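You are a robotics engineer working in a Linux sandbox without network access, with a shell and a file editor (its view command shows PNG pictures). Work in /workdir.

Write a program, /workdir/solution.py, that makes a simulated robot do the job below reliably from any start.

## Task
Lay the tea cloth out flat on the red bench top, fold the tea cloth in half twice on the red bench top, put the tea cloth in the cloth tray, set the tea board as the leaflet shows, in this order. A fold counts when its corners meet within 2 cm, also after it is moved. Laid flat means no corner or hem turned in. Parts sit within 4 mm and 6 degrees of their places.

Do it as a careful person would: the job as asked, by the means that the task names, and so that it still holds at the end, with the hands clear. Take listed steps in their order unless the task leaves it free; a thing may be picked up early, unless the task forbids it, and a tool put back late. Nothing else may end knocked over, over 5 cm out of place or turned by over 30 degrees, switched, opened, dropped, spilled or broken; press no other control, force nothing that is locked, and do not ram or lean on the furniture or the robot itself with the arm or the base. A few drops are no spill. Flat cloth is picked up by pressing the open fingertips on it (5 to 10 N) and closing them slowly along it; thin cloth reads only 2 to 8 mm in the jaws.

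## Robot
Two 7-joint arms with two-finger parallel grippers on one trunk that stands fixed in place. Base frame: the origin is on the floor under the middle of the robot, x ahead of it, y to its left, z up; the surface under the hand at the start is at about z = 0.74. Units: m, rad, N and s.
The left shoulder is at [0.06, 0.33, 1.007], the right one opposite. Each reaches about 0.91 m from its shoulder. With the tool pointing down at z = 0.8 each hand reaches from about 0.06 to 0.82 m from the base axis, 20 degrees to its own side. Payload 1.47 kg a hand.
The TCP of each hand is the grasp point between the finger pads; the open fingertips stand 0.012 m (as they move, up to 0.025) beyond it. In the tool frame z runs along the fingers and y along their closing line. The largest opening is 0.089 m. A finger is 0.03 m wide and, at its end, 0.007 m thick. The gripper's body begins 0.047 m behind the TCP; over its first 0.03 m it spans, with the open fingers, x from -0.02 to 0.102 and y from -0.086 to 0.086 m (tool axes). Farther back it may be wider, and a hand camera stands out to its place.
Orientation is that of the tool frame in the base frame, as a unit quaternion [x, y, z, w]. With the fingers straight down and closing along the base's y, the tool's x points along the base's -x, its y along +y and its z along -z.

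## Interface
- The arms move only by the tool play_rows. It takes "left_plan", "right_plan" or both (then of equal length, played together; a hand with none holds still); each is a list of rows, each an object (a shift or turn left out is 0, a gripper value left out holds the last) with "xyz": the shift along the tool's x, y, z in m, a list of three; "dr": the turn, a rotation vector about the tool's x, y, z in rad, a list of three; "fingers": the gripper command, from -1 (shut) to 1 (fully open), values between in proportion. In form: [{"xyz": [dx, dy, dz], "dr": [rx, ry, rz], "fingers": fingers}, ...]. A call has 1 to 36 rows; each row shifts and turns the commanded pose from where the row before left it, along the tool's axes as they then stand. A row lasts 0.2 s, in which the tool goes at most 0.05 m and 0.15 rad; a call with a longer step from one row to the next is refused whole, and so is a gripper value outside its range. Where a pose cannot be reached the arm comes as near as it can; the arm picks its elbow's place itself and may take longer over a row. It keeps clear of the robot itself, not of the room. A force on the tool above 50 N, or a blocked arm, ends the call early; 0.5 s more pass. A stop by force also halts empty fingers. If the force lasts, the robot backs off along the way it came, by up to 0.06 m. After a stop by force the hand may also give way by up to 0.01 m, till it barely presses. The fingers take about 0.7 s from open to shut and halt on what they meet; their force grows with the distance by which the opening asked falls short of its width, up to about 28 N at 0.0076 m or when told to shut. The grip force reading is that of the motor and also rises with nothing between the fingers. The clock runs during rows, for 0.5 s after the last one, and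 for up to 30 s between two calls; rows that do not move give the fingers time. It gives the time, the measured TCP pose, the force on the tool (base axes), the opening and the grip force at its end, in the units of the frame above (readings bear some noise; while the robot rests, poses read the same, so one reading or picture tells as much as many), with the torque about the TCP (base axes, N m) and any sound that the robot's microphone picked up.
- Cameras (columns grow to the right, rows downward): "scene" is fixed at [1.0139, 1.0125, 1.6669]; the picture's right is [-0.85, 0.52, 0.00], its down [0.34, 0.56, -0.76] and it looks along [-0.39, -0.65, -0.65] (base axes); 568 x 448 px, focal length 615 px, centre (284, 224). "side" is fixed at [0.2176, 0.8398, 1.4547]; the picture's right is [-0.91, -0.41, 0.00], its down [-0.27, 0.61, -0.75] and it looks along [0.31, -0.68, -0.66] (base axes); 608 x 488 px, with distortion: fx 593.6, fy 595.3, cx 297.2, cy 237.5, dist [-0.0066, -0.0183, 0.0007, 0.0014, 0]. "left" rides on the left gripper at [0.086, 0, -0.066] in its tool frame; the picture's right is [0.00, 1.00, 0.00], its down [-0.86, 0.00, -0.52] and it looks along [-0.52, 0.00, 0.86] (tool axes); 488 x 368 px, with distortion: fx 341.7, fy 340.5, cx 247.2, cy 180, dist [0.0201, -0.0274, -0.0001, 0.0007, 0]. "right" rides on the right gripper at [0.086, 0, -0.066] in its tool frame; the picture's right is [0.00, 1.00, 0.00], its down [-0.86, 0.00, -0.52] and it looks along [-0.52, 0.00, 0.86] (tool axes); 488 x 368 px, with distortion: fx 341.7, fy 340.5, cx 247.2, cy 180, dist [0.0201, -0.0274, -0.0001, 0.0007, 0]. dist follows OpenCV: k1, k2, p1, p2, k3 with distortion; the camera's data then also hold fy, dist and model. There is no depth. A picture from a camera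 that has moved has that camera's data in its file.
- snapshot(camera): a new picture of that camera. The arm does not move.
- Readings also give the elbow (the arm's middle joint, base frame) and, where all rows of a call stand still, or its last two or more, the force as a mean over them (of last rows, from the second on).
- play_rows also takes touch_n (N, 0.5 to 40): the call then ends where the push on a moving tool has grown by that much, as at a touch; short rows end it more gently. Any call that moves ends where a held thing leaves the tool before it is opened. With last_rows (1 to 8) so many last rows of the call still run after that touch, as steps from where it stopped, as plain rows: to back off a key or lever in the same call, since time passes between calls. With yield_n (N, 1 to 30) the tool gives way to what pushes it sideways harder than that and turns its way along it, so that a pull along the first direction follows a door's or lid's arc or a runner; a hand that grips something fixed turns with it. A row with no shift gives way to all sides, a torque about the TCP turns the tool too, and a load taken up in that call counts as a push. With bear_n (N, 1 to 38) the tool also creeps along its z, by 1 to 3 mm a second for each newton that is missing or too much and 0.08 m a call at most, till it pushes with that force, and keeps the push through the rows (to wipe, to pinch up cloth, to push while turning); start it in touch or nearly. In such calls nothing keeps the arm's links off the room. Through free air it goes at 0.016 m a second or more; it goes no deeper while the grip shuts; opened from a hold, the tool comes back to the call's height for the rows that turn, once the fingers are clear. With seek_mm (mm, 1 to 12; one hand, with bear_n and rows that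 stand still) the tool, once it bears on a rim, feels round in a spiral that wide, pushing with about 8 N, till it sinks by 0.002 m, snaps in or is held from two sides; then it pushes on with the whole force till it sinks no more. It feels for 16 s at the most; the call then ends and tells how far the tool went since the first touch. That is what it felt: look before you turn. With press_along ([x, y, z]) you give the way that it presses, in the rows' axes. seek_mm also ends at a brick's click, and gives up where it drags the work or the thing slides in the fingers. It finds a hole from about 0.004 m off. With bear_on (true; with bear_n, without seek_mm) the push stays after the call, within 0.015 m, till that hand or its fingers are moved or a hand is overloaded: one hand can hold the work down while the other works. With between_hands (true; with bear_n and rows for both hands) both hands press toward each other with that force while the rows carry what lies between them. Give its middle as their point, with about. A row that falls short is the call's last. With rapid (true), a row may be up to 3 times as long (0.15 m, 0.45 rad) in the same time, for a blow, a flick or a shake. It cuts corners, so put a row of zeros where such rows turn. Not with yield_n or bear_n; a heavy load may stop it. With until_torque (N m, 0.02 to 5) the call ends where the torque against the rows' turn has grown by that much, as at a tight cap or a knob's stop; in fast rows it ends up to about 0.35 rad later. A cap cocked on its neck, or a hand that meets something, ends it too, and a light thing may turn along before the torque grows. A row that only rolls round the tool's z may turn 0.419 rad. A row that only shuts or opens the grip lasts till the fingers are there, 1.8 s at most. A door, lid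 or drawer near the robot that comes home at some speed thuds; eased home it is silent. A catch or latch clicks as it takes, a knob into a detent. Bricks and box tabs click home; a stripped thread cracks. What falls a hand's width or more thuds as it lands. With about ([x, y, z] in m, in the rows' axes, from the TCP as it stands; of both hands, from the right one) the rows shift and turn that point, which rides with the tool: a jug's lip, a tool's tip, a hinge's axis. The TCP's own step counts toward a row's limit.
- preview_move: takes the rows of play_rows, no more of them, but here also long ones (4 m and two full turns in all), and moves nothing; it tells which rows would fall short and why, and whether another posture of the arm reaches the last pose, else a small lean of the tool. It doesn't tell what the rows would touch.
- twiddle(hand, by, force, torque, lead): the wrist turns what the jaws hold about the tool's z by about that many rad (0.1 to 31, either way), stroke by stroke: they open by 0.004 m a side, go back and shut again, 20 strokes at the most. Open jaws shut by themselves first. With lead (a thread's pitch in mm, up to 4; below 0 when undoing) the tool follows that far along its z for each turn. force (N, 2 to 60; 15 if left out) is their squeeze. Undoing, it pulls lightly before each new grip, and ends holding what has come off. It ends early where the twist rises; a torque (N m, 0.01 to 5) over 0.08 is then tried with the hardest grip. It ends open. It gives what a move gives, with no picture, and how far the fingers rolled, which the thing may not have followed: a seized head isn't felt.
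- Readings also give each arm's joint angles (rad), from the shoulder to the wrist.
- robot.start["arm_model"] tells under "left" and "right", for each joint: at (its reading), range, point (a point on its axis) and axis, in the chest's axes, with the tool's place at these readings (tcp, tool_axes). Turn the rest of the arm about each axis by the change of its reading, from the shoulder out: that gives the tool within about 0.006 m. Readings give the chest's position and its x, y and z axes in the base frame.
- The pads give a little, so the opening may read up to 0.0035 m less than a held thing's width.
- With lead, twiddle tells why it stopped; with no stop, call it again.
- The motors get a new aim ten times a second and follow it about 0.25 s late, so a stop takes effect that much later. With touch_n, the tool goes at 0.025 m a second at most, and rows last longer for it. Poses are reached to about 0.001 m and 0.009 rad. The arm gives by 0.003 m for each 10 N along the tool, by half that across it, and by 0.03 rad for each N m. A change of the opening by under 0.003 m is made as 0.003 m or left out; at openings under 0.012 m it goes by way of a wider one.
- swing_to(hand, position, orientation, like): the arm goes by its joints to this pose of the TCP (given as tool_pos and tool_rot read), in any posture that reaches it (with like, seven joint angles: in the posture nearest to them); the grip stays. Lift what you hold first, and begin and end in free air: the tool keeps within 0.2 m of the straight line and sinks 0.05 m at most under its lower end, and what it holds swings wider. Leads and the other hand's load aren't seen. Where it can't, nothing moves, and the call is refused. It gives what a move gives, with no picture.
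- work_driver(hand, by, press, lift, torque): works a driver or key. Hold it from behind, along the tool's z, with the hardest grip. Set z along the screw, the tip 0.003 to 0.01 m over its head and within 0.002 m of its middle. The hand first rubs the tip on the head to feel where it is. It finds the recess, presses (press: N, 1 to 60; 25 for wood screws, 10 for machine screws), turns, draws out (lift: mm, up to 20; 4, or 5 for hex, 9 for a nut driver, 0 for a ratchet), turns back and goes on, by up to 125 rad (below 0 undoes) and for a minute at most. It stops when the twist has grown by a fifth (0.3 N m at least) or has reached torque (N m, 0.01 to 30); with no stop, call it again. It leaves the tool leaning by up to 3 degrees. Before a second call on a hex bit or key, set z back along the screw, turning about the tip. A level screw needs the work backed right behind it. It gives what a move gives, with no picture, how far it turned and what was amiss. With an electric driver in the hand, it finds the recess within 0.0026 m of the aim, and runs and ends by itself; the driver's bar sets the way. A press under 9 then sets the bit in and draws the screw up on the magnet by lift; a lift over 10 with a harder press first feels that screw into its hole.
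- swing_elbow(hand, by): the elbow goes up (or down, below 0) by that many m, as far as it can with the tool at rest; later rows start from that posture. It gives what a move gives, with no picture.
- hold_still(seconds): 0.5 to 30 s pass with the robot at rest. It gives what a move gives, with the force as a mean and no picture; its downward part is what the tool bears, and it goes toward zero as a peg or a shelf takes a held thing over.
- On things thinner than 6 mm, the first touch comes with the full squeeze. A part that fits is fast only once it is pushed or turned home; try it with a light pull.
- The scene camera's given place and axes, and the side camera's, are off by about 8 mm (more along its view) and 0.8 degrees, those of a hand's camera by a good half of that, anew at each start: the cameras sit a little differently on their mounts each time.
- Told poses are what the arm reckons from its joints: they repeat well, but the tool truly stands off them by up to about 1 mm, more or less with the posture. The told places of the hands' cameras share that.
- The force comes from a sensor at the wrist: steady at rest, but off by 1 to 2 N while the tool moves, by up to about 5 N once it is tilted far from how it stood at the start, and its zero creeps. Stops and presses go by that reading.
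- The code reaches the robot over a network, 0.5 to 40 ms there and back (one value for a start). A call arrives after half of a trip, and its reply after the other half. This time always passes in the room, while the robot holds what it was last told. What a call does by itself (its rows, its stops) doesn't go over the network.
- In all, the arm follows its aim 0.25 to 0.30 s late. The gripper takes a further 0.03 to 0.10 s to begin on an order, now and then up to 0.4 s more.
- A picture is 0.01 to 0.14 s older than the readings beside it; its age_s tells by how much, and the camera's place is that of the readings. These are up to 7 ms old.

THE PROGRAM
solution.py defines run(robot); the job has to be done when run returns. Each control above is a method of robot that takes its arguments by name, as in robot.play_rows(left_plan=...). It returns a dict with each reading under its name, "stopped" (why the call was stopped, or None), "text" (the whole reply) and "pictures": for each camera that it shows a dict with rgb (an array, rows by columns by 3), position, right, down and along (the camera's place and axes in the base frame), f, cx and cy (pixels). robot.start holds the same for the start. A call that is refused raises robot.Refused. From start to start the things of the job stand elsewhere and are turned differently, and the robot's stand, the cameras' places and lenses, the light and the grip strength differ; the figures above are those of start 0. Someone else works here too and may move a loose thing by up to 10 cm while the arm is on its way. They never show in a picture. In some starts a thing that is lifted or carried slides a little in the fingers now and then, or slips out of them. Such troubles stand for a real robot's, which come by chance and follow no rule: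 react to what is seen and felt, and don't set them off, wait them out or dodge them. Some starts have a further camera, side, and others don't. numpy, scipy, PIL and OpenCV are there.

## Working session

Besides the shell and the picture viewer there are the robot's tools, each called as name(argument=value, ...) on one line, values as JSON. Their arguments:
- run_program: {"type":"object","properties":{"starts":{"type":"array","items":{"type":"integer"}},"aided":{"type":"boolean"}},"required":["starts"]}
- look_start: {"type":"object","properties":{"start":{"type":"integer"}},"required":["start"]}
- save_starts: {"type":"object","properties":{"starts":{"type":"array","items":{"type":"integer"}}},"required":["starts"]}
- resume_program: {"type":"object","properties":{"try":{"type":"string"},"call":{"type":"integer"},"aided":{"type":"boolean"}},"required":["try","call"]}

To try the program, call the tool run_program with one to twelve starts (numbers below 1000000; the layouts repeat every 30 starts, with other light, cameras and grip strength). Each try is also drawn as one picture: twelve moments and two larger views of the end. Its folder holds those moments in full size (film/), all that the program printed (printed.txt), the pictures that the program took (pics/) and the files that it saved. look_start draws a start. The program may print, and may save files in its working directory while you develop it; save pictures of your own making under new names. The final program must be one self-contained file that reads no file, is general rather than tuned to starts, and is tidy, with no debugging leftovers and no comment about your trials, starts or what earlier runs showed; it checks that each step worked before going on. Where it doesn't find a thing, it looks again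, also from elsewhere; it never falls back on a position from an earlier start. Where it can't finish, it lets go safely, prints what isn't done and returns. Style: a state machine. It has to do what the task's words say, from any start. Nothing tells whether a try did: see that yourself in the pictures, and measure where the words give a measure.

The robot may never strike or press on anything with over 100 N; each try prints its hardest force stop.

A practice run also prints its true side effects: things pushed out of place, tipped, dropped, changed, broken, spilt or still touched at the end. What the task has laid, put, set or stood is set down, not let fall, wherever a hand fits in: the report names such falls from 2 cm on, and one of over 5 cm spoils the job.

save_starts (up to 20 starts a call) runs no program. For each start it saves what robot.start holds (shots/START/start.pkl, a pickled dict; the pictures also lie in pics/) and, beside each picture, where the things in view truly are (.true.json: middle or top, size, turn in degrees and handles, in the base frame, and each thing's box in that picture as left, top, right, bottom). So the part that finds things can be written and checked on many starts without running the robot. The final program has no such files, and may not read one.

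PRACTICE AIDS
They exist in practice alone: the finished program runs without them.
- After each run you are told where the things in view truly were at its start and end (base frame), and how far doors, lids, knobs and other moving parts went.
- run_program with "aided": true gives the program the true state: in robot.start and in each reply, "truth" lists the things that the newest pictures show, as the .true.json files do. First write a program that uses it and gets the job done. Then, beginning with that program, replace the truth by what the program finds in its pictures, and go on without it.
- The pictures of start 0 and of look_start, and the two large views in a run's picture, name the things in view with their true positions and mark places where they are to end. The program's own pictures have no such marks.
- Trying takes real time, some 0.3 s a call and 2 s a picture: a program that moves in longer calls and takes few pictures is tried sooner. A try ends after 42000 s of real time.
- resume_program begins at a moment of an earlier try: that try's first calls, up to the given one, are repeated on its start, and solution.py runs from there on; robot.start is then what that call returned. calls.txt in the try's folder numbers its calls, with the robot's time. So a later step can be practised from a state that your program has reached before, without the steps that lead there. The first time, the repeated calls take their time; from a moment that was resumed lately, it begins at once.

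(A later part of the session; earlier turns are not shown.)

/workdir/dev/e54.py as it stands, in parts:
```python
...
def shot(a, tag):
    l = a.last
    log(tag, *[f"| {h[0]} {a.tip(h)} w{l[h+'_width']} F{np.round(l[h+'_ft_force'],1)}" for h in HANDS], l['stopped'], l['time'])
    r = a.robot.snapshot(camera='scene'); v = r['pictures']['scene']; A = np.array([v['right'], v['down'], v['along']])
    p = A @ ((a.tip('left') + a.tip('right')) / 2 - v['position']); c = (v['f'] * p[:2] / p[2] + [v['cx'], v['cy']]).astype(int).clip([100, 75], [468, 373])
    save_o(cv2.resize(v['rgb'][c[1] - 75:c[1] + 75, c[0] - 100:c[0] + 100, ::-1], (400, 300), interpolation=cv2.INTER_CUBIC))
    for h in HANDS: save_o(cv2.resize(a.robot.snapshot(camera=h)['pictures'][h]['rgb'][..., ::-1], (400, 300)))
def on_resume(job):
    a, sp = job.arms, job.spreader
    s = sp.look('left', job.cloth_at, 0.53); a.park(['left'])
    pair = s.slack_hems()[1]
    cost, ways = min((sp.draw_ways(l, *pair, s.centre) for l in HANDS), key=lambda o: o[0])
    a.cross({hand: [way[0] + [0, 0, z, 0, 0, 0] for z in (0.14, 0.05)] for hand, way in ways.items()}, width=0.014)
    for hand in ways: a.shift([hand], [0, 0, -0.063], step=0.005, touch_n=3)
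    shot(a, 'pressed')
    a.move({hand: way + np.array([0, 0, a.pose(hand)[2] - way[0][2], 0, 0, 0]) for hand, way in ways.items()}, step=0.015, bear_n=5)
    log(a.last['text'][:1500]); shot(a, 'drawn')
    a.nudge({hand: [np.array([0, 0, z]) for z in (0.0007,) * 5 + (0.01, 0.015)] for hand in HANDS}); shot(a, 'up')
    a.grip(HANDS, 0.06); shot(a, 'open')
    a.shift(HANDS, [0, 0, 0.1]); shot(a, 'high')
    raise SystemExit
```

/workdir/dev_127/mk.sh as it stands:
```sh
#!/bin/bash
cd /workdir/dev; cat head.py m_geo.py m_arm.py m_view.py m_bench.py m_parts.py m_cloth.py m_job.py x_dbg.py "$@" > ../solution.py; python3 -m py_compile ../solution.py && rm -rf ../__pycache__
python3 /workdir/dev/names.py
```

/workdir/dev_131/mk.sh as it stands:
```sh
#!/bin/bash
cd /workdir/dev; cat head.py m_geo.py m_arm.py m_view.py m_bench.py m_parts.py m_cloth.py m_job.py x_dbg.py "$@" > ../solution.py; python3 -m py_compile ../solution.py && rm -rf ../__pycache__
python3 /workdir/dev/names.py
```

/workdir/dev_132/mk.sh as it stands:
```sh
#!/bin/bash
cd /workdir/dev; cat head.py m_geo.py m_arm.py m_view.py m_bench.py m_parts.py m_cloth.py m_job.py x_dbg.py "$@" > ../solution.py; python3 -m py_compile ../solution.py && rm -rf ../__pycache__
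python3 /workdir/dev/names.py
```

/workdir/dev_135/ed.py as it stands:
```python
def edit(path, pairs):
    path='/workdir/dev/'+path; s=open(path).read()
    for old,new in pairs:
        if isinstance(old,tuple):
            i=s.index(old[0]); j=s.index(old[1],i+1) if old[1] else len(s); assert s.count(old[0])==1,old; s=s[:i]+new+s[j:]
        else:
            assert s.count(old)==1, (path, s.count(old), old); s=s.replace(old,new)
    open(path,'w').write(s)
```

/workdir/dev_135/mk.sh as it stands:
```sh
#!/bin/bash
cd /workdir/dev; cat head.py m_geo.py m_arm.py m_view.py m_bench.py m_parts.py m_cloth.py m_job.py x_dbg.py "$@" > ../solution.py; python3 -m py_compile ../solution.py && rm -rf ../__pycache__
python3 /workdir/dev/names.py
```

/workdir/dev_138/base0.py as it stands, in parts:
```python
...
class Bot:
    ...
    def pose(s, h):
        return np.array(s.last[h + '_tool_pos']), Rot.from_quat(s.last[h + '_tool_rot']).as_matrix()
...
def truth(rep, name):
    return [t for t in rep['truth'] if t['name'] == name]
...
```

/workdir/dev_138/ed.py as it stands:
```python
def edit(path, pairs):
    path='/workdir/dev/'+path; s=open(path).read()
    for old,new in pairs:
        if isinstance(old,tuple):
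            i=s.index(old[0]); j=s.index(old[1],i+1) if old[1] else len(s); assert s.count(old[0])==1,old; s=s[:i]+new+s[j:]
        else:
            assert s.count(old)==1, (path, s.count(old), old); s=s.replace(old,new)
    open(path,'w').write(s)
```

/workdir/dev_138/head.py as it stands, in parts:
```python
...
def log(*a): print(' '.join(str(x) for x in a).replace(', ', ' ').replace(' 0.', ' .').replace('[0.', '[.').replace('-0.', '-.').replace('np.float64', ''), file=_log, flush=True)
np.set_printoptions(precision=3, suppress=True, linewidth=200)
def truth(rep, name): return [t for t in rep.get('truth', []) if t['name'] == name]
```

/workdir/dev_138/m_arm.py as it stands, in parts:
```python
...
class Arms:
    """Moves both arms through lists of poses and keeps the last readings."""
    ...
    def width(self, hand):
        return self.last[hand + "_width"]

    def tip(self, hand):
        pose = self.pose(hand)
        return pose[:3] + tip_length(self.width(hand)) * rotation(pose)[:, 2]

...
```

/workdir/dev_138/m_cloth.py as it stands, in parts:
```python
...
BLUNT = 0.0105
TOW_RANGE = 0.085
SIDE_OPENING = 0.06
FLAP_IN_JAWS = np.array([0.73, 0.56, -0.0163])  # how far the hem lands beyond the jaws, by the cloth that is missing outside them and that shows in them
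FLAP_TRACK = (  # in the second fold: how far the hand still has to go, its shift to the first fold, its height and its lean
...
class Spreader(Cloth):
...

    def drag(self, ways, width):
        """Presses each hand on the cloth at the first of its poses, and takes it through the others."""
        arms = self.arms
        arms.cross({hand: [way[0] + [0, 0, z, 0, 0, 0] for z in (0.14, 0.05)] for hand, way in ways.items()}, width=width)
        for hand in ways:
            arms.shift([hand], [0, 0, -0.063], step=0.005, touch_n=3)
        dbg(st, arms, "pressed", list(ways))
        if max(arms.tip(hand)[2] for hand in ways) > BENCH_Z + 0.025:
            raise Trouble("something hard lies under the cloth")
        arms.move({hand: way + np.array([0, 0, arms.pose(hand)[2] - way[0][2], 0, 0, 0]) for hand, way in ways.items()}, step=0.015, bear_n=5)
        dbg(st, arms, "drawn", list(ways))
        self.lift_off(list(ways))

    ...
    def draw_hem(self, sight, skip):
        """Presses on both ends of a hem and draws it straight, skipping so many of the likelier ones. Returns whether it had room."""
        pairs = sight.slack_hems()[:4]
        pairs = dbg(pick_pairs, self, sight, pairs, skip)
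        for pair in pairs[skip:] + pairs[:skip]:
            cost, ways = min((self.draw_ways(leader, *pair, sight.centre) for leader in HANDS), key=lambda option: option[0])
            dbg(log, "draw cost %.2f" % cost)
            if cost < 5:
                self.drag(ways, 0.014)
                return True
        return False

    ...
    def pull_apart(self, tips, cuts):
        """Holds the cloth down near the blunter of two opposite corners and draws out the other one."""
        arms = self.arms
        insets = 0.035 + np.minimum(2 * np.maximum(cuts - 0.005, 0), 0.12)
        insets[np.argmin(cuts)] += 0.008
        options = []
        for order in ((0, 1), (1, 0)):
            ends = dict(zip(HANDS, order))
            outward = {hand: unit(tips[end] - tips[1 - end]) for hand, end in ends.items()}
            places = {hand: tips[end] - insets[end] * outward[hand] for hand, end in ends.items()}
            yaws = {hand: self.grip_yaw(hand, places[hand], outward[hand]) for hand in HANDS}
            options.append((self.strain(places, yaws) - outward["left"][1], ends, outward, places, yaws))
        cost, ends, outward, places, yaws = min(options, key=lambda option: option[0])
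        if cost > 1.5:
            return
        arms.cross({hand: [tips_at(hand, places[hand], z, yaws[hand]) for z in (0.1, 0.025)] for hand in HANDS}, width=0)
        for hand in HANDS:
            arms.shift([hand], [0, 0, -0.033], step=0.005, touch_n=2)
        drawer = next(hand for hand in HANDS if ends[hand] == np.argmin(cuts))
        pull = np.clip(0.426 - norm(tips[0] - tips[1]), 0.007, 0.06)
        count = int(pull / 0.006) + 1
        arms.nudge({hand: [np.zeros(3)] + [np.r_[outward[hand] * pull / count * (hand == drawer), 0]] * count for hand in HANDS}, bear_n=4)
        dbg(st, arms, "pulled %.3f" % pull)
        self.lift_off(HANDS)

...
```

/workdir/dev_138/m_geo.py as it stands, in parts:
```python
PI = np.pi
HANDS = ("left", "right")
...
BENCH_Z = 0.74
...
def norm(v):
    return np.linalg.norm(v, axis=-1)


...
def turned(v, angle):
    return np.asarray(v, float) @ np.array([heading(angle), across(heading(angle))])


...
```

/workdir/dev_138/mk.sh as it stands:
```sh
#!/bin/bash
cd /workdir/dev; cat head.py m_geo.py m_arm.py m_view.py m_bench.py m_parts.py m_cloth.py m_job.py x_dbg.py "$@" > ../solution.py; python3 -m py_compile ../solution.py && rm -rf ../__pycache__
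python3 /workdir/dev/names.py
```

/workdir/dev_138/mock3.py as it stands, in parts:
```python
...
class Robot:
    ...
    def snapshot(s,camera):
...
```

```bash
cd /workdir; cat runs/139_start365/log.txt | cut -c1-400; cat dev/osh.sh; dev/osh.sh 139_start365 4 0.8
```

```text
clock 09:52:26
restored /workdir/runs/131_start365/state474.6.pkl 474.6
  o1 sides [148 319 145 224] area .358 cuts [20 22 50 26] dent 47 true (0.37 array([165  79 245 197]) array([320 125]))
pressed | l [.528 .074 .746] w0.014 F[ .4 -.4  .4] | r [ .512 -.059  .748] w0.0137 F[-.2  .  -.7] stopped in row 12 (right hand): the force on the tool changed by as much as was asked; the commanded pose now lies on the row's line as far along as the tool got 498.1
time: 501.6
left_tool_pos: [.5067 -.0057 .7685]
left_tool_rot: [.714 .694 -.059 .066]
left_ft_force: [.4 -28.1 5.4]
left_torque: [-.68 .17 -.05]
left_width: .014
left_grasp_force: .1
left_joint angles: [.284 .552 .339 1.986 -.056 .529 2.155]
left_elbow: [.2429 .258 1.2312]
right_tool_pos: [.5115 -.1715 .7686]
right_tool_rot: [.715 -.694 -.055 -.069]
right_ft_force: [-.4 32.0 11.9]
right_torque: [.8 -.14 -.1]
right_width: .0137
right_grasp_force: .0
right_joint angles: [.173 .346 .126 2.267 .264 .48 1.599]
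right_elbow: [.205 -.2981 1.265]
left joints allow a turn about the tool's z of: [5.934 -1.571]
right joints allow a turn about the tool's z of: [2.094 -5.585]
chest position: [-.0004 .0003 1.0069]
chest axes: [[1.0 .0 .0003] [.0 1.0 -.0002] [-.0003 .0002 1.0]]
drawn | l [ .507 -.01   .744] w0.014 F[  .4 -28.1   5.4] | r [ .512 -.167  .744] w0.0137 F[-.4 32.  11.9] None 501.6
up | l [ .506 -.009  .769] w0.014 F[  .9 -28.6  -1. ] | r [ .508 -.171  .764] w0.0137 F[-.9 28.5  .4] None 503.6
open | l [ .504 -.013  .774] w0.0596 F[ .6 -.3  . ] | r [ .508 -.169  .768] w0.0605 F[-.3  .  -.4] None 506.2
SHORT left [ .504 -.009  .894 -1.588  .007 -.184] [ .511  .012  .888 -1.567  .    -.144] [.262 .314 .34 1.92 .021 .846 2.143]
^^
  File "solution.py" line 1957 in work
    state = dbg(restore self state)
  File "solution.py" line 2162 in dbg
    def dbg(f *args): return f(*args)
                              ~^^^^^^^
  File "solution.py" line 2273 in restore
    global STOP_AT; STOP_AT = RESUMED_STOP; globals().get('on_resume' id)(job)
                                            ~~~~~~~~~~~~~~~~~~~~~~~~~~~~~~^^^^^
  File "solution.py" line 2308 in on_resume
    a.shift(HANDS [0 0 .1]); shot(a 'high')
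    ~~~~~~~^^^^^^^^^^^^^^^^^^^^
  File "solution.py" line 250 in shift
    return self.move({hand: self.pose(hand) + np.r_[by 0 0 0] for hand in hands} **options)
           ~~~~~~~~~^^^^^^^^^^^^^^^^^^^^^^^^^^^^^^^^^^^^^^^^^^^^^^^^^^^^^^^^^^^^^^^^^^^^^^^^^^^
  File "solution.py" line 231 in move
    raise Trouble("the %s hand fell short" % hand)
<run_path>.Trouble: the left hand fell short

#!/bin/bash
# osh.sh PREFIX cols scale : one row of o*.png per run
cd /workdir
python3 - "$@" <<'P'
import sys,glob,re; sys.path.insert(0,'dev'); from mont import mont
pre,cols,scale=sys.argv[1],int(sys.argv[2]),float(sys.argv[3]); pat=sys.argv[4] if len(sys.argv)>4 else 'o*.png'
F=[];L=[]
for d in sorted(glob.glob(f'runs/{pre}*'),key=lambda d:int(re.findall(r'start(\d+)',d)[0])):
    f=sorted(glob.glob(d+'/'+pat)); f+=['']*(-len(f)%cols); F+=f; L+=[d.split('_',1)[1][5:]+' '+x.split('/')[-1][:-4] for x in f]
import numpy as np; F=[f if f else np.zeros((9,9,3),np.uint8) for f in F]
mont(F,'view/a.png',cols,scale,L)
P
```

View /workdir/view/a.png

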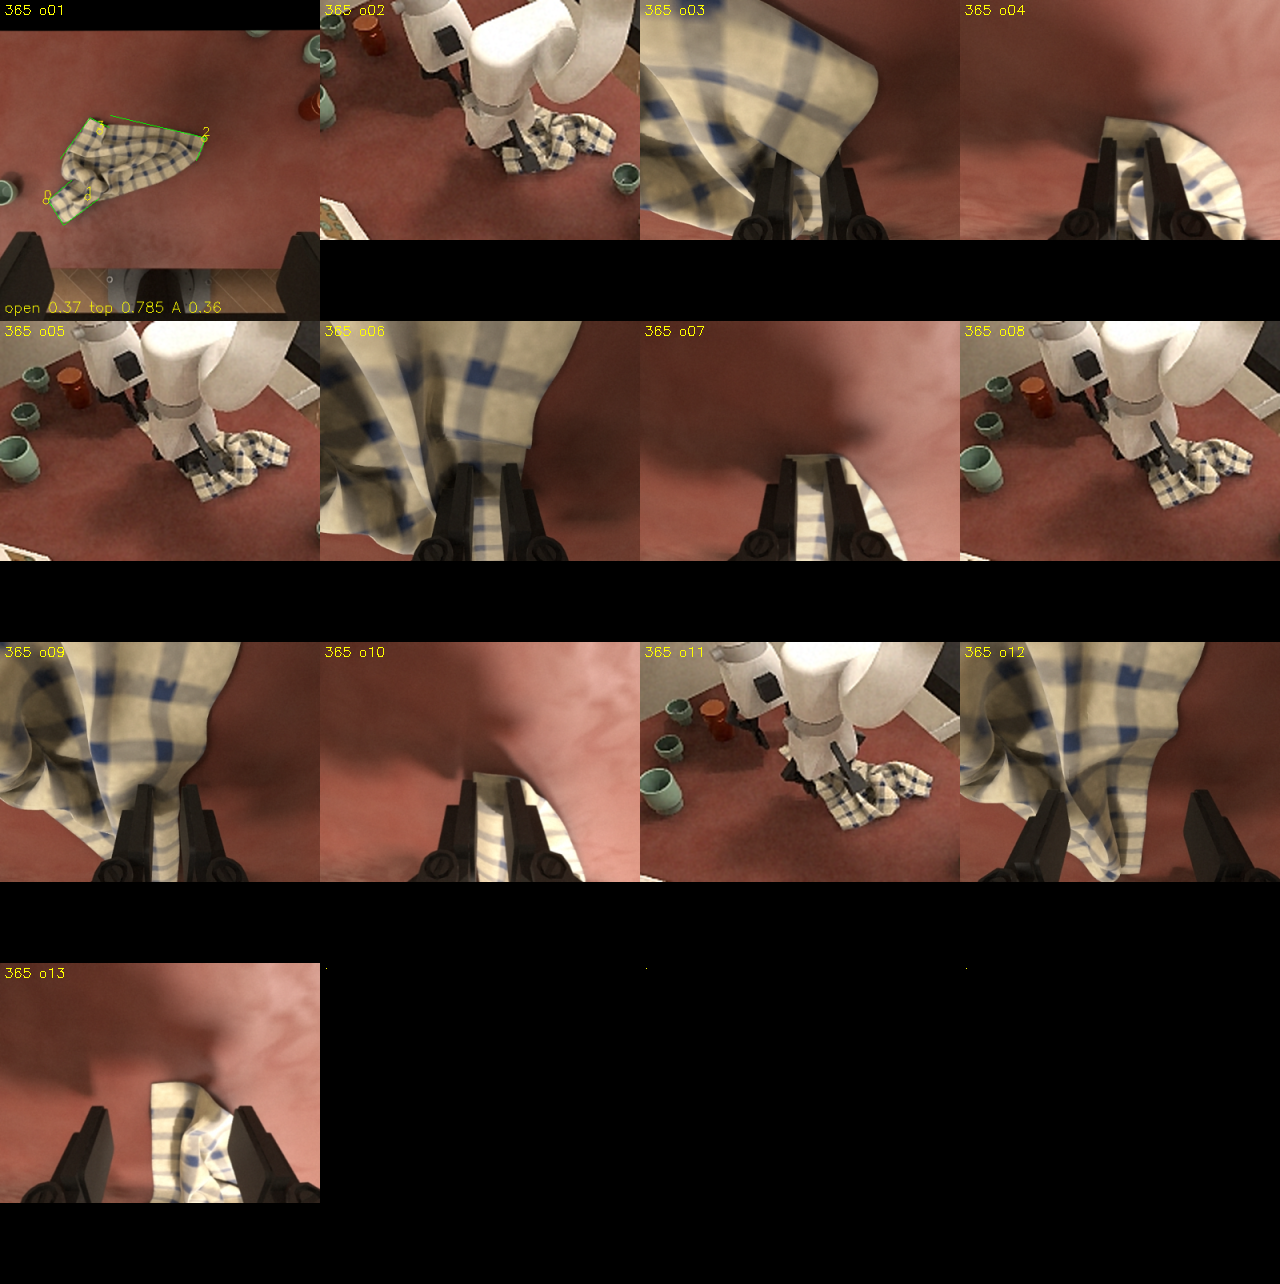

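```bash
cd /workdir; grep -n -A5 "def lift_off" runs/131_start365/solution.py; sed -i 's/step=0.015, bear_n=5)/step=0.015, bear_n=5, touch_n=9)/; s/^    for h in HANDS: save_o.*$//' dev/e54.py; dev/mk.sh e54.py
```

```text
1345:    def lift_off(self, hands):
1346-        """Takes hands off the cloth, slowly at first, and opens them in case it has caught between the fingers."""
1347-        self.arms.nudge({hand: [np.array([0, 0, z]) for z in (0.0007,) * 5 + (0.01, 0.015)] for hand in hands})
1348-        self.arms.grip(hands, 0.06)
1349-        self.retire(hands)
1350-
```

resume_program(try="131_start365", call=260, aided=true)

```text
start 365: the program ran to its end; ended at 507 s after 18 calls; force stops 0; side effects: none; picture: runs/140_start365/film.png
truly, at the start (base frame, m): tea cloth middle [0.573, 0.291, 0.756], its own corners [[0.555, 0.385, 0.747], [0.529, 0.293, 0.741], [0.51, 0.202, 0.741], [0.673, 0.295, 0.741]], 30% lying open; red bench top top [0.675, 0.28, 0.74], turned -90.0 degrees; tray top [0.64, 0.519, 0.745], turned -81.0 degrees; tea board middle [0.405, 0.591, 0.751], turned -94.0 degrees; brewing pot middle [0.52, 0.038, 0.771], turned -34.0 degrees; leaf caddy middle [0.507, -0.207, 0.772], turned -29.0 degrees; tasting cup middle [0.378, 0.143, 0.759], turned 106.0 degrees; tasting cup middle [0.688, 0.05, 0.759], turned -54.0 degrees; tasting cup middle [0.392, -0.092, 0.759], turned -167.0 degrees; tasting cup middle [0.519, -0.049, 0.759], turned -100.0 degrees; tea strainer middle [0.646, -0.054, 0.762], turned -55.0 degrees; pot lid middle [0.642, 0.194, 0.755], turned -4.0 degrees; cloth tray middle [0.64, 0.519, 0.749], turned -81.0 degrees
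truly, at the end (base frame, m): tea cloth middle [0.46, 0.078, 0.75], its own corners [[0.4, 0.195, 0.746], [0.411, 0.119, 0.741], [0.521, -0.107, 0.741], [0.539, 0.111, 0.741]], 38% lying open; red bench top top [0.675, 0.28, 0.74], turned -90.0 degrees; tray top [0.64, 0.519, 0.745], turned -81.0 degrees; tea board middle [0.405, 0.591, 0.751], turned -94.0 degrees; brewing pot middle [0.734, -0.181, 0.771], turned -62.0 degrees; leaf caddy middle [0.575, -0.281, 0.772], turned -38.0 degrees; tasting cup middle [0.559, 0.719, 0.759], turned 177.0 degrees; tasting cup middle [0.42, 0.28, 0.759], turned -39.0 degrees; tasting cup middle [0.675, -0.281, 0.759], turned 162.0 degrees; tasting cup middle [0.616, -0.36, 0.759], turned -136.0 degrees; tea strainer middle [0.441, 0.381, 0.762], turned -15.0 degrees; pot lid middle [0.339, 0.34, 0.755], turned 35.0 degrees; leaflet middle [0.888, 0.221, 0.873], turned -91.0 degrees
```

```bash
cd /workdir; cat runs/140_start365/log.txt | grep -v "^left\|^right\|^chest" | cut -c1-300
```

```text
clock 10:02:52
restored /workdir/runs/131_start365/state474.6.pkl 474.6
  o1 sides [151 322 146 218] area .358 cuts [20 22 52 22] dent 48 true (0.37 array([165  79 245 197]) array([320 125]))
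pressed | l [.525 .073 .746] w0.014 F[ .5 -.3  .2] | r [ .512 -.059  .746] w0.0137 F[-.2  .   1.9] stopped in row 12 (right hand): the force on the tool changed by as much as was asked; the commanded pose now lies on the row's line as far along as the tool got 499.6
time: 501.6
stopped in row 5 (right hand): the force on the tool changed by as much as was asked; the commanded pose now lies on the row's line as far along as the tool got
drawn | l [.524 .054 .746] w0.014 F[.5 .  .3] | r [ .512 -.08   .746] w0.0137 F[-.3  .3  1.8] stopped in row 5 (right hand): the force on the tool changed by as much as was asked; the commanded pose now lies on the row's line as far along as the tool got 501.6
up | l [.524 .055 .774] w0.014 F[ .4 -.2 -.1] | r [ .512 -.079  .774] w0.0137 F[-.3 -.2 -.9] None 503.6
open | l [.524 .056 .778] w0.0596 F[ .5 -.4 -.1] | r [ .513 -.081  .778] w0.0605 F[-.3 -.1 -.8] None 504.8
high | l [.524 .056 .877] w0.0596 F[ .5 -.1  . ] | r [ .512 -.081  .879] w0.0605 F[-.3 -.3 -.6] None 506.8
```

```bash
cd /workdir/dev; python3 - <<'E'
from ed import edit
edit('m_cloth.py',[
("    def drag(self, ways, width):","    def drag(self, ways, width, **options):"),
("for hand, way in ways.items()}, step=0.015, bear_n=5)","for hand, way in ways.items()},\n                  step=0.015, bear_n=5, **options)"),
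("            if cost < 5:\n                self.drag(ways, 0.014)","            if cost < 5:\n                self.drag(ways, 0.014, touch_n=TAUT)"),
("* count for hand in HANDS}, bear_n=4)","* count for hand in HANDS},\n                   bear_n=4, touch_n=TAUT)"),
("TOW_RANGE = 0.085\n","TOW_RANGE = 0.085\nTAUT = 12  # the pull in N at which the hands stop drawing the cloth apart\n"),
])
E
sed -n 200,365p m_bench.py
```

```text
        """The bench's near edge, and its ends."""
        bare = largest(ndimage.binary_opening(colour_maps(views)[1] > 0.6, iterations=2))
        rows, columns = np.flatnonzero(bare.sum(1) > 60), np.flatnonzero(bare.sum(0) > 25)
        if not len(rows) or not len(columns):
            raise Trouble("the bench is not in view")
        return MAP.low[0] + MAP.cell * rows[0], MAP.low[1] + MAP.cell * columns[[0, -1]]

    def read(self, views):
        cells = MAP.points()
        seen, bare, board, tray = colour_maps(views)
        self.near, self.ends = self.outline(views)
        self.top = (cells[..., 0] >= self.near) & (cells[..., 1] >= self.ends[0]) & (cells[..., 1] <= self.ends[1])
        taken = self.top & (bare < 0.6)
        found = find_box(board * self.top, BOARD_SIZE, 0.25), find_box(tray * self.top, TRAY_SIZE, 0.25) or self.tray
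        if None in found:
            raise Trouble("the board or the tray is not in view")
        self.take_board(found[0])
        self.tray = found[1]
        taken &= (self.board.distance(cells) > 0.012) & (self.tray.distance(cells) > 0.012)
        self.leaflet = find_box(taken * np.where(seen > 0, 1.0, 0.5), LEAFLET_SIZE, 0.35) or Box(np.array([2.0, 0]), 0, LEAFLET_SIZE)
        taken &= self.leaflet.distance(cells) > 0.012
        self.loose = []
        for part in sorted((part for view in views for part in find_parts(view)), key=lambda part: part.doubt):
            if (part.doubt < 7 and self.near - 0.02 < part.at[0] < 0.87
                    and self.leaflet.distance(part.at) > 0 and self.board.distance(part.at) > 0
                    and all(norm(part.at - other.at) > 0.035 for other in self.loose)
                    and sum(other.kind is part.kind for other in self.loose) < part.kind.count):
                self.loose.append(part)
                taken &= norm(cells - part.at) > part.kind.radius + 0.008
        self.clutter = ndimage.binary_opening(taken & (seen > 0), iterations=2)
        self.heap = largest(self.clutter & (cells[..., 0] < 0.86))

    def heap_middle(self):
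        """The middle of the largest thing that is none of those known, or None."""
        return MAP.points()[self.heap].mean(0) if self.heap.sum() * MAP.cell ** 2 > 0.004 else None

    def covered(self):
        """The parts on whose rims the heap lies."""
        cells = MAP.points()[self.heap]
        return [part for part in self.loose if part.shown < 0.82 and (norm(cells - part.at) < part.kind.radius + 0.02).sum() > 10]

    def open_cells(self, grid, parts=True):
        """The cells of the bench top on which nothing known stands."""
        cells = grid.points()
        free = self.inset(cells) > 0.004
        for box in (self.board, self.tray, self.leaflet):
            free &= box.distance(cells) > 0.008
        for part in self.loose if parts else ():
            free &= norm(cells - part.at) > part.kind.radius + 0.012
        return free

    def choose_zone(self):
        """Picks the work place for the cloth, and the place of its first fold."""
        cells, free = MAP.points(), self.open_cells(MAP, False)
        costs = 8 * np.maximum(0.2 - MAP.cell * ndimage.distance_transform_cdt(free, "chessboard"), 0)
        costs += 3 * np.maximum(0.24 - self.leaflet.distance(cells), 0) + norm((cells - [0.48, 0]) * [0.6, 1])
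        costs += 3 * np.maximum(cells[..., 1] - 0.08, 0) + 12 * np.maximum(self.ends[0] + 0.275 - cells[..., 1], 0)
        for hand in HANDS:
            costs += 4 * np.maximum(reach(hand, cells + [0.15, SIDE[hand] * 0.06]) - 0.71, 0)
        for part in self.loose:
            costs += 0.03 * (abs(cells - part.at).max(-1) < 0.25)
        self.zone = cells[np.unravel_index(np.argmin(costs), costs.shape)]
        ahead = ~free & (abs(cells[..., 1] - self.zone[1]) < 0.16) & (cells[..., 0] > self.zone[0])
        self.far = cells[ahead][:, 0].min(initial=1.0)
        self.fold = np.array([max(self.near + 0.16, min(self.far - 0.2, 0.47)), self.zone[1]])
        self.track = self.tow_track(self.fold + [-0.129, 0.074], 0, 1)

    def off_zone(self, points):
        """How far points are from where the cloth and the hands need room till it is folded."""
        heap = self.zone if self.heap_middle() is None else self.heap_middle()
        boxes = (Box(self.zone - [0.05, 0], 0, np.array([0.59, 0.53])), Box(self.fold - [0.035, 0.25], 0, np.array([0.24, 0.2])),
                 Box((heap + self.zone) / 2, angle_of(heap - self.zone), np.array([norm(heap - self.zone), 0.28])))
        return np.min([box.distance(points) for box in boxes], axis=0)

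    def hindrance(self, points, folded, margin=0.0):
        """How much parts at these points are in the way: greatly if of the next step, a little if of another one."""
        now, later = (self.off_zone(points), self.off_track(points))[::-1 if folded else 1]
        return np.where(now < margin, 2 + 30 * (margin - now), later < margin)

    def off_track(self, points):
        """How far parts at these points are from the way of the folded cloth to the tray."""
        places, yaws = self.track
        middles = np.vstack([places + far * np.c_[np.cos(yaws), np.sin(yaws)] for far in (0.04, 0.11)])
        return spatial.KDTree(middles[self.tray.distance(middles) > -0.02]).query(points)[0] - 0.135

    def tow_track(self, tail, yaw, heed):
        """A smooth way along which the folded cloth can be drawn into the tray: places of its trailing edge, and headings.
        The more heed it takes of the parts, the further it goes round them."""
        share = np.linspace(0, 1, 36)[:, None]
        weights = np.hstack([(1 - share) ** 3, 3 * share * (1 - share) ** 2, 3 * share ** 2 * (1 - share), share ** 3])
        outline = np.array([(x, y) for x in (0, 0.05, 0.1, 0.15) for y in (-0.075, 0, 0.075)])
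        options = []
        for side, askew, first, last in product(range(4), (-0.12, 0, 0.12), *[(0.04, 0.07, 0.1, 0.14, 0.2, 0.28, 0.38)] * 2):
            inward = heading(self.tray.yaw + side * PI / 2 + askew)
            end = self.tray.centre - (0.063 - 0.05 * abs(askew)) * inward
            places = weights @ np.array([tail, tail + first * heading(yaw), end - last * inward, end])
            steps = places[2:] - places[:-2]
            yaws = np.unwrap(np.r_[yaw, np.arctan2(steps[:, 1], steps[:, 0]), angle_of(inward)])
            ways = np.c_[np.cos(yaws), np.sin(yaws)]
            cloth = places[:, None] + outline[:, :1] * ways[:, None] + outline[:, 1:] * ways[:, None, ::-1] * [-1, 1]
            lengths, bends = norm(np.diff(places, axis=0)), abs(np.diff(yaws))
            options.append((lengths.sum() + 0.1 * bends.sum() + 2 * np.maximum(bends - lengths / 0.11, 0).sum() + 1.5 * abs(askew)
                            + 0.5 * (yaws[np.argmax(self.tray.distance(cloth).min(1) < 0)] - yaws[-1] + askew) ** 2
                            + 30 * max(0.012 - self.board.distance(cloth).min(), 0) + 80 * max(0.03 - self.leaflet.distance(cloth).min(), 0)
                            + 30 * max(-self.inset(cloth).min() - 0.01, 0) + heed * sum(max(0.055 - norm(cloth - part.at).min(), 0) for part in self.loose)
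                            + 8 * max(abs(reach("left", places + 0.11 * ways) - 0.5).max() - 0.22, 0), places, yaws))
        return min(options, key=lambda option: option[0])[1:]

    def find_tray(self):
        self.arms.move({"left": view_pose(above(self.tray.centre - [0.03, 0], 0), 0.45, PI, hand="left")}, width=OPEN)
        tray = find_box(colour_maps([self.arms.view("left")])[3] * self.top, TRAY_SIZE, 0.25)
        if tray is None:
            raise Trouble("the tray is not where it was")
        self.tray = tray

    def surroundings(self, points, skip=()):
        """The level distance from points to each thing on the bench, and the things' heights."""
        parts = [part for part in self.loose + list(self.seated.values()) if part not in skip]
        discs = [[*part.at, part.kind.radius, part.base + part.kind.rim + 0.008 * (part.kind is LID)] for part in parts]
        discs += [[*part.at, LID.width / 2, part.base + LID.height] for part in parts if part.kind is LID]
        discs += [[*cell, 0.014, 0.06 if cell[0] < 0.85 else 0.15] for cell in MAP.points()[::4, ::4][self.clutter[::4, ::4]]]
        discs = np.array(discs + [[2, 0, 0, 0]])
        points = np.asarray(points)[..., :2]
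        boxes = [(self.board, BOARD_TOP), (self.tray, TRAY_TOP)] + [
            (self.leaflet._replace(size=LEAFLET_SIZE * [1, 1 - low]), LEAFLET_TOP * (low + 0.25)) for low in (0, 0.25, 0.5, 0.75)]
        distances = np.concatenate([norm(points[..., None, :] - discs[:, :2]) - discs[:, 2],
                                    np.stack([box.distance(points) for box, _ in boxes], -1)], -1)
        return distances, np.r_[discs[:, 3], [height for _, height in boxes]]

    def gaps(self, poses, width, skip=()):
        """The room that a hand has at each pose."""
        shape = hand_shape(width)
        centres = placed(poses, shape)
        distances, heights = self.surroundings(centres, skip)
        return (np.hypot(np.maximum(distances, 0), np.maximum(centres[..., 2:] - BENCH_Z - heights, 0)).min(-1) - shape[:, 3]).min(-1)

    def inset(self, points):
        """How far points are within the edges of the bench top."""
        return np.minimum(points[..., 0] - self.near, np.minimum(points[..., 1] - self.ends[0], self.ends[1] - points[..., 1]))

    def take_board(self, box):
        """Keeps a newly seen place of the board, the same way round as before."""
        flip = self.board is not None and np.cos(box.yaw - self.board.yaw) < 0
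        self.board = box._replace(yaw=wrap(box.yaw + PI * flip))
        for seat, part in self.seated.items():
            part.at = self.place_of(seat)

    def place_of(self, seat):
        return self.board.place(RECESSES[seat.recess, :2])

    def board_pose(self, height, turn=0.0, tilt=0.28):
        """A pose with the left camera over the board, so that it sees none of its sides."""
        yaw = easy_yaw("left", self.board.centre) + turn
        pose = np.r_[0, 0, 0, yaw, -tilt * heading(yaw)]
        pose[:3] = above(self.board.centre - 0.05 * heading(yaw), BOARD_TOP + height) - rotation(pose) @ CAMERA_AT
        return pose

    def calibrate(self):
        """Finds how the left camera sits on its mount, and which way round the board lies."""
        arms, views = self.arms, []
        for height, turn, tilt in ((0.4, 0, 0.3), (0.4, 1.5, 0.4), (0.22, 1.5, 0.2), (0.22, 0, 0.2), (0.22, -1.5, 0.2), (0.4, -1.5, 0.4)):
            arms.move({"left": self.board_pose(height, turn, tilt)}, width=OPEN)
            views.append(arms.view("left"))
        arms.park(["left"])
        board, arms.mounts["left"] = fit_board(views, self.board, np.zeros(6), True)
        self.board = max((board, board._replace(yaw=wrap(board.yaw + PI))), key=lambda box: recess_darkness(views[0], box).sum())
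```

```bash
cd /workdir; cat dev/trk3.py; cat dev/folds4.py; grep -h "zone" runs/*_start{9,39,69,99,129,159,189,219,249,279,309,339,369,399,429,459}/log.txt 2>/dev/null | head; ls -d runs/*_start{249,279,309,339,369,399,429,459,489} 2>/dev/null
```

```text
"""the stow track of every layout, from the newest state at stow"""
import sys; sys.path.insert(0,'/workdir/dev')
from ld import *
def draw(b,track,text,k=400):
    im=np.full((270,330,3),60,np.uint8); y0=b.fold[1]+.72; px=lambda p:np.round(np.stack([(y0-p[...,1])*k,(.9-p[...,0])*k],-1)).astype(np.int32)
    cv2.line(im,px(np.array([b.near,1])),px(np.array([b.near,-1])),(0,0,200))
    for box,c in((b.tray,(0,140,255)),(b.board,(0,255,255)),(b.leaflet,(255,255,255))):
        cv2.polylines(im,[px(np.array([box.place(box.size*s/2) for s in([1,1],[1,-1],[-1,-1],[-1,1])]))],True,c,1)
    for p,y in list(zip(*track))[::5]:
        Q=p+S.turned(np.array([[0,.075],[.15,.075],[.15,-.075],[0,-.075]]),y); cv2.polylines(im,[px(Q)],True,(150,150,150),1); cv2.polylines(im,[px(Q[:2])],False,(0,255,0),1)
    cv2.putText(im,text,(5,262),0,.5,(0,255,255),1); return im
def benches():
    out={}
    for d in sorted(glob.glob('/workdir/runs/1[23]*_start*')):
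        for f in states(d.split('/')[-1]):
            if pickle.load(open(f,'rb'))[0]=='judge': out.setdefault(int(d.split('start')[1])%30,f)
            if pickle.load(open(f,'rb'))[0]=='judge_tray': out[int(d.split('start')[1])%30]=f; break
    return out
def gaps(b,track):
    O=np.array([(x,y) for x in np.linspace(0,.15,16) for y in (-.075,0,.075)]); P=np.array([p+S.turned(O,y) for p,y in zip(*track)])
    return 1000*b.board.distance(P).min(),1000*b.leaflet.distance(P).min()
if __name__=='__main__':
  out=[]
  for k,f in sorted(benches().items()):
    b=load(f)[0].bench; tr=b.tow_track(b.track[0][0],b.track[1][0],10)
    print(k,f.split('/')[-2],'board %d leaflet %d'%gaps(b,tr),'yaw %.2f'%tr[1][-1],'start',tr[0][0].round(3))
    if str(k) in sys.argv[1:]: out.append(draw(b,tr,'%d board %d leaflet %d'%(k,*gaps(b,tr))))
  out+=[0*out[0]]*(-len(out)%4); cv2.imwrite('/workdir/view/a.png',np.vstack([np.hstack(out[i:i+4]) for i in range(0,len(out),4)]))
import sys,glob,re,numpy as np; sys.path.insert(0,'/workdir/dev')
from ld import *
np.set_printoptions(precision=1,suppress=True,linewidth=170)
R=[]
def C(d,k): return np.array(pickle.load(open('%s/sight%02d.pkl'%(d,int(k)),'rb'))[2][0]['own_corners'])
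for p in sys.argv[1:]:
  for d in sorted(glob.glob('/workdir/runs/%s_*'%p)):
    s=open(d+'/log.txt').read(); src=open(d+'/solution.py').read()
    for m in re.finditer(r'  o(\d+) sides.*\nloose \[\[(.*?)\]\n \[(.*?)\]\].*\n.*\nchord (\S+) tip to far end (\S+) length (\S+)\n(flat.*)\n(?:[^h].*\n)*?(held max.*)\n(?:.*\n){0,4}?\s+o(\d+) sides \[(.*?)\]',s):
        c0,c1=[np.array(m.group(k).split(),float) for k in (2,3)]; al=S.unit(c1-c0); bk=-S.across(al)
        chord,tf,L=[float(m.group(k)) for k in (4,5,6)]
        F,E=C(d,m.group(1)),C(d,m.group(9))
        lo=np.argsort(-F[:,1]); b=lo[:2][np.argmin(F[lo[:2],2])]; two=[k for k in lo[:2] if k!=b][0]; o=[b,two,(b+2)%4,(two+2)%4]
        f=lambda X:1000*np.c_[(X[o,:2]-c1)@al,(X[o,:2]-c1)@bk,X[o,2]-.74]
        F,E=f(F),f(E)
        mm=re.search(r'FLAP_IN_JAWS = (.*?)  #',src); FJ=mm and eval(mm.group(1))
        end=-1000*(np.interp(tf,*FJ) if FJ else .297-tf)
        mm=re.search(r'flap end (\S+)',m.group(0))
        if mm: end=1000*(float(mm.group(1))-L)
        print(d[-12:].replace('_start','.'),'tf %.0f'%(1000*tf),'L %.0f'%(1000*L),'far',F[:2,0],F[:2,2],'held-tip',F[2:,0]+1000*tf,'end',E[:,0],'beyond',E[2:,0]-end,m.group(10))
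        R.append([1000*tf,1000*L,1000*chord,end,*F.ravel(),*E.ravel()])
np.save('/tmp/R.npy',R)
zone [ .53  -.055] near .33 far .755 parts 8
zone [ .52  -.055] near .32 far .76 parts 8
zone [ .525 -.05 ] near .325 far .755 parts 8
zone [ .525 -.055] near .325 far .765 parts 8
runs/087_start279
runs/107_start339
runs/131_start399
runs/138_start489
```

```bash
cd /workdir; cat > dev/e55.py <<'E'
STOP_AT, RESUME, CAP, CORNER_SHOTS, RESUMED_STOP, STOP_DONE = (), {'fold': 'judge'}, 1500, False, ('take_up',), 3
_move = Arms.move
def move(a, ways, **k):
    if sys._getframe(1).f_code.co_name != 'stow' or k.get('step') != 0.02: return _move(a, ways, **k)
    P = ways['left']
    def note(i):
        a.shot = a.robot.snapshot(camera='scene'); t = truth(a.shot, 'tea cloth'); v = a.shot['pictures']['scene']
        p = np.array([v['right'], v['down'], v['along']]) @ (a.tip('left') - v['position']); c = (v['f'] * p[:2] / p[2] + [v['cx'], v['cy']]).astype(int).clip([100, 75], [v['rgb'].shape[1] - 100, v['rgb'].shape[0] - 75])
        cv2.imwrite('w%04d_%02d.png' % (a.robot.n, i), cv2.resize(v['rgb'][c[1] - 75:c[1] + 75, c[0] - 100:c[0] + 100, ::-1], (400, 300), interpolation=cv2.INTER_CUBIC))
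        if not t: return
        C = np.array(t[0]['own_corners']); yaw = a.pose('left')[3] - PI / 2
        L = np.c_[turned(C[:, :2] - a.tip('left')[:2], -yaw), C[:, 2] - BENCH_Z]
        log('   tow %2d yaw %.2f h %.3f max %.0f' % (i, yaw, a.tip('left')[2] - BENCH_Z, 1000 * norm(C[:, None] - C[None]).max()), np.round(1000 * L).astype(int).tolist(), a.width('left'))
    note(0)
    for i in range(0, len(P), 5):
        _move(a, {'left': P[i:i + 5]}, **k); note(i + 5)
Arms.move = move
E
dev/mk.sh e55.py; python3 dev/mock3.py -q 107 2>&1 | tail -5
```

```text
    a.shot = a.robot.snapshot(camera='scene'); t = truth(a.shot 'tea cloth'); v = a.shot['pictures']['scene']
                                                                                   ~~~~~~^^^^^^^^^^^^
KeyError: 'pictures'

107 calls 270 time 527 cpu 29 Counter({'judge': 8, 'clear': 5, 'scrape': 3, 'smooth': 2, 'wake': 1, 'shake_out': 1, 'tow': 1, 'fold': 1, 'stow': 1})
```

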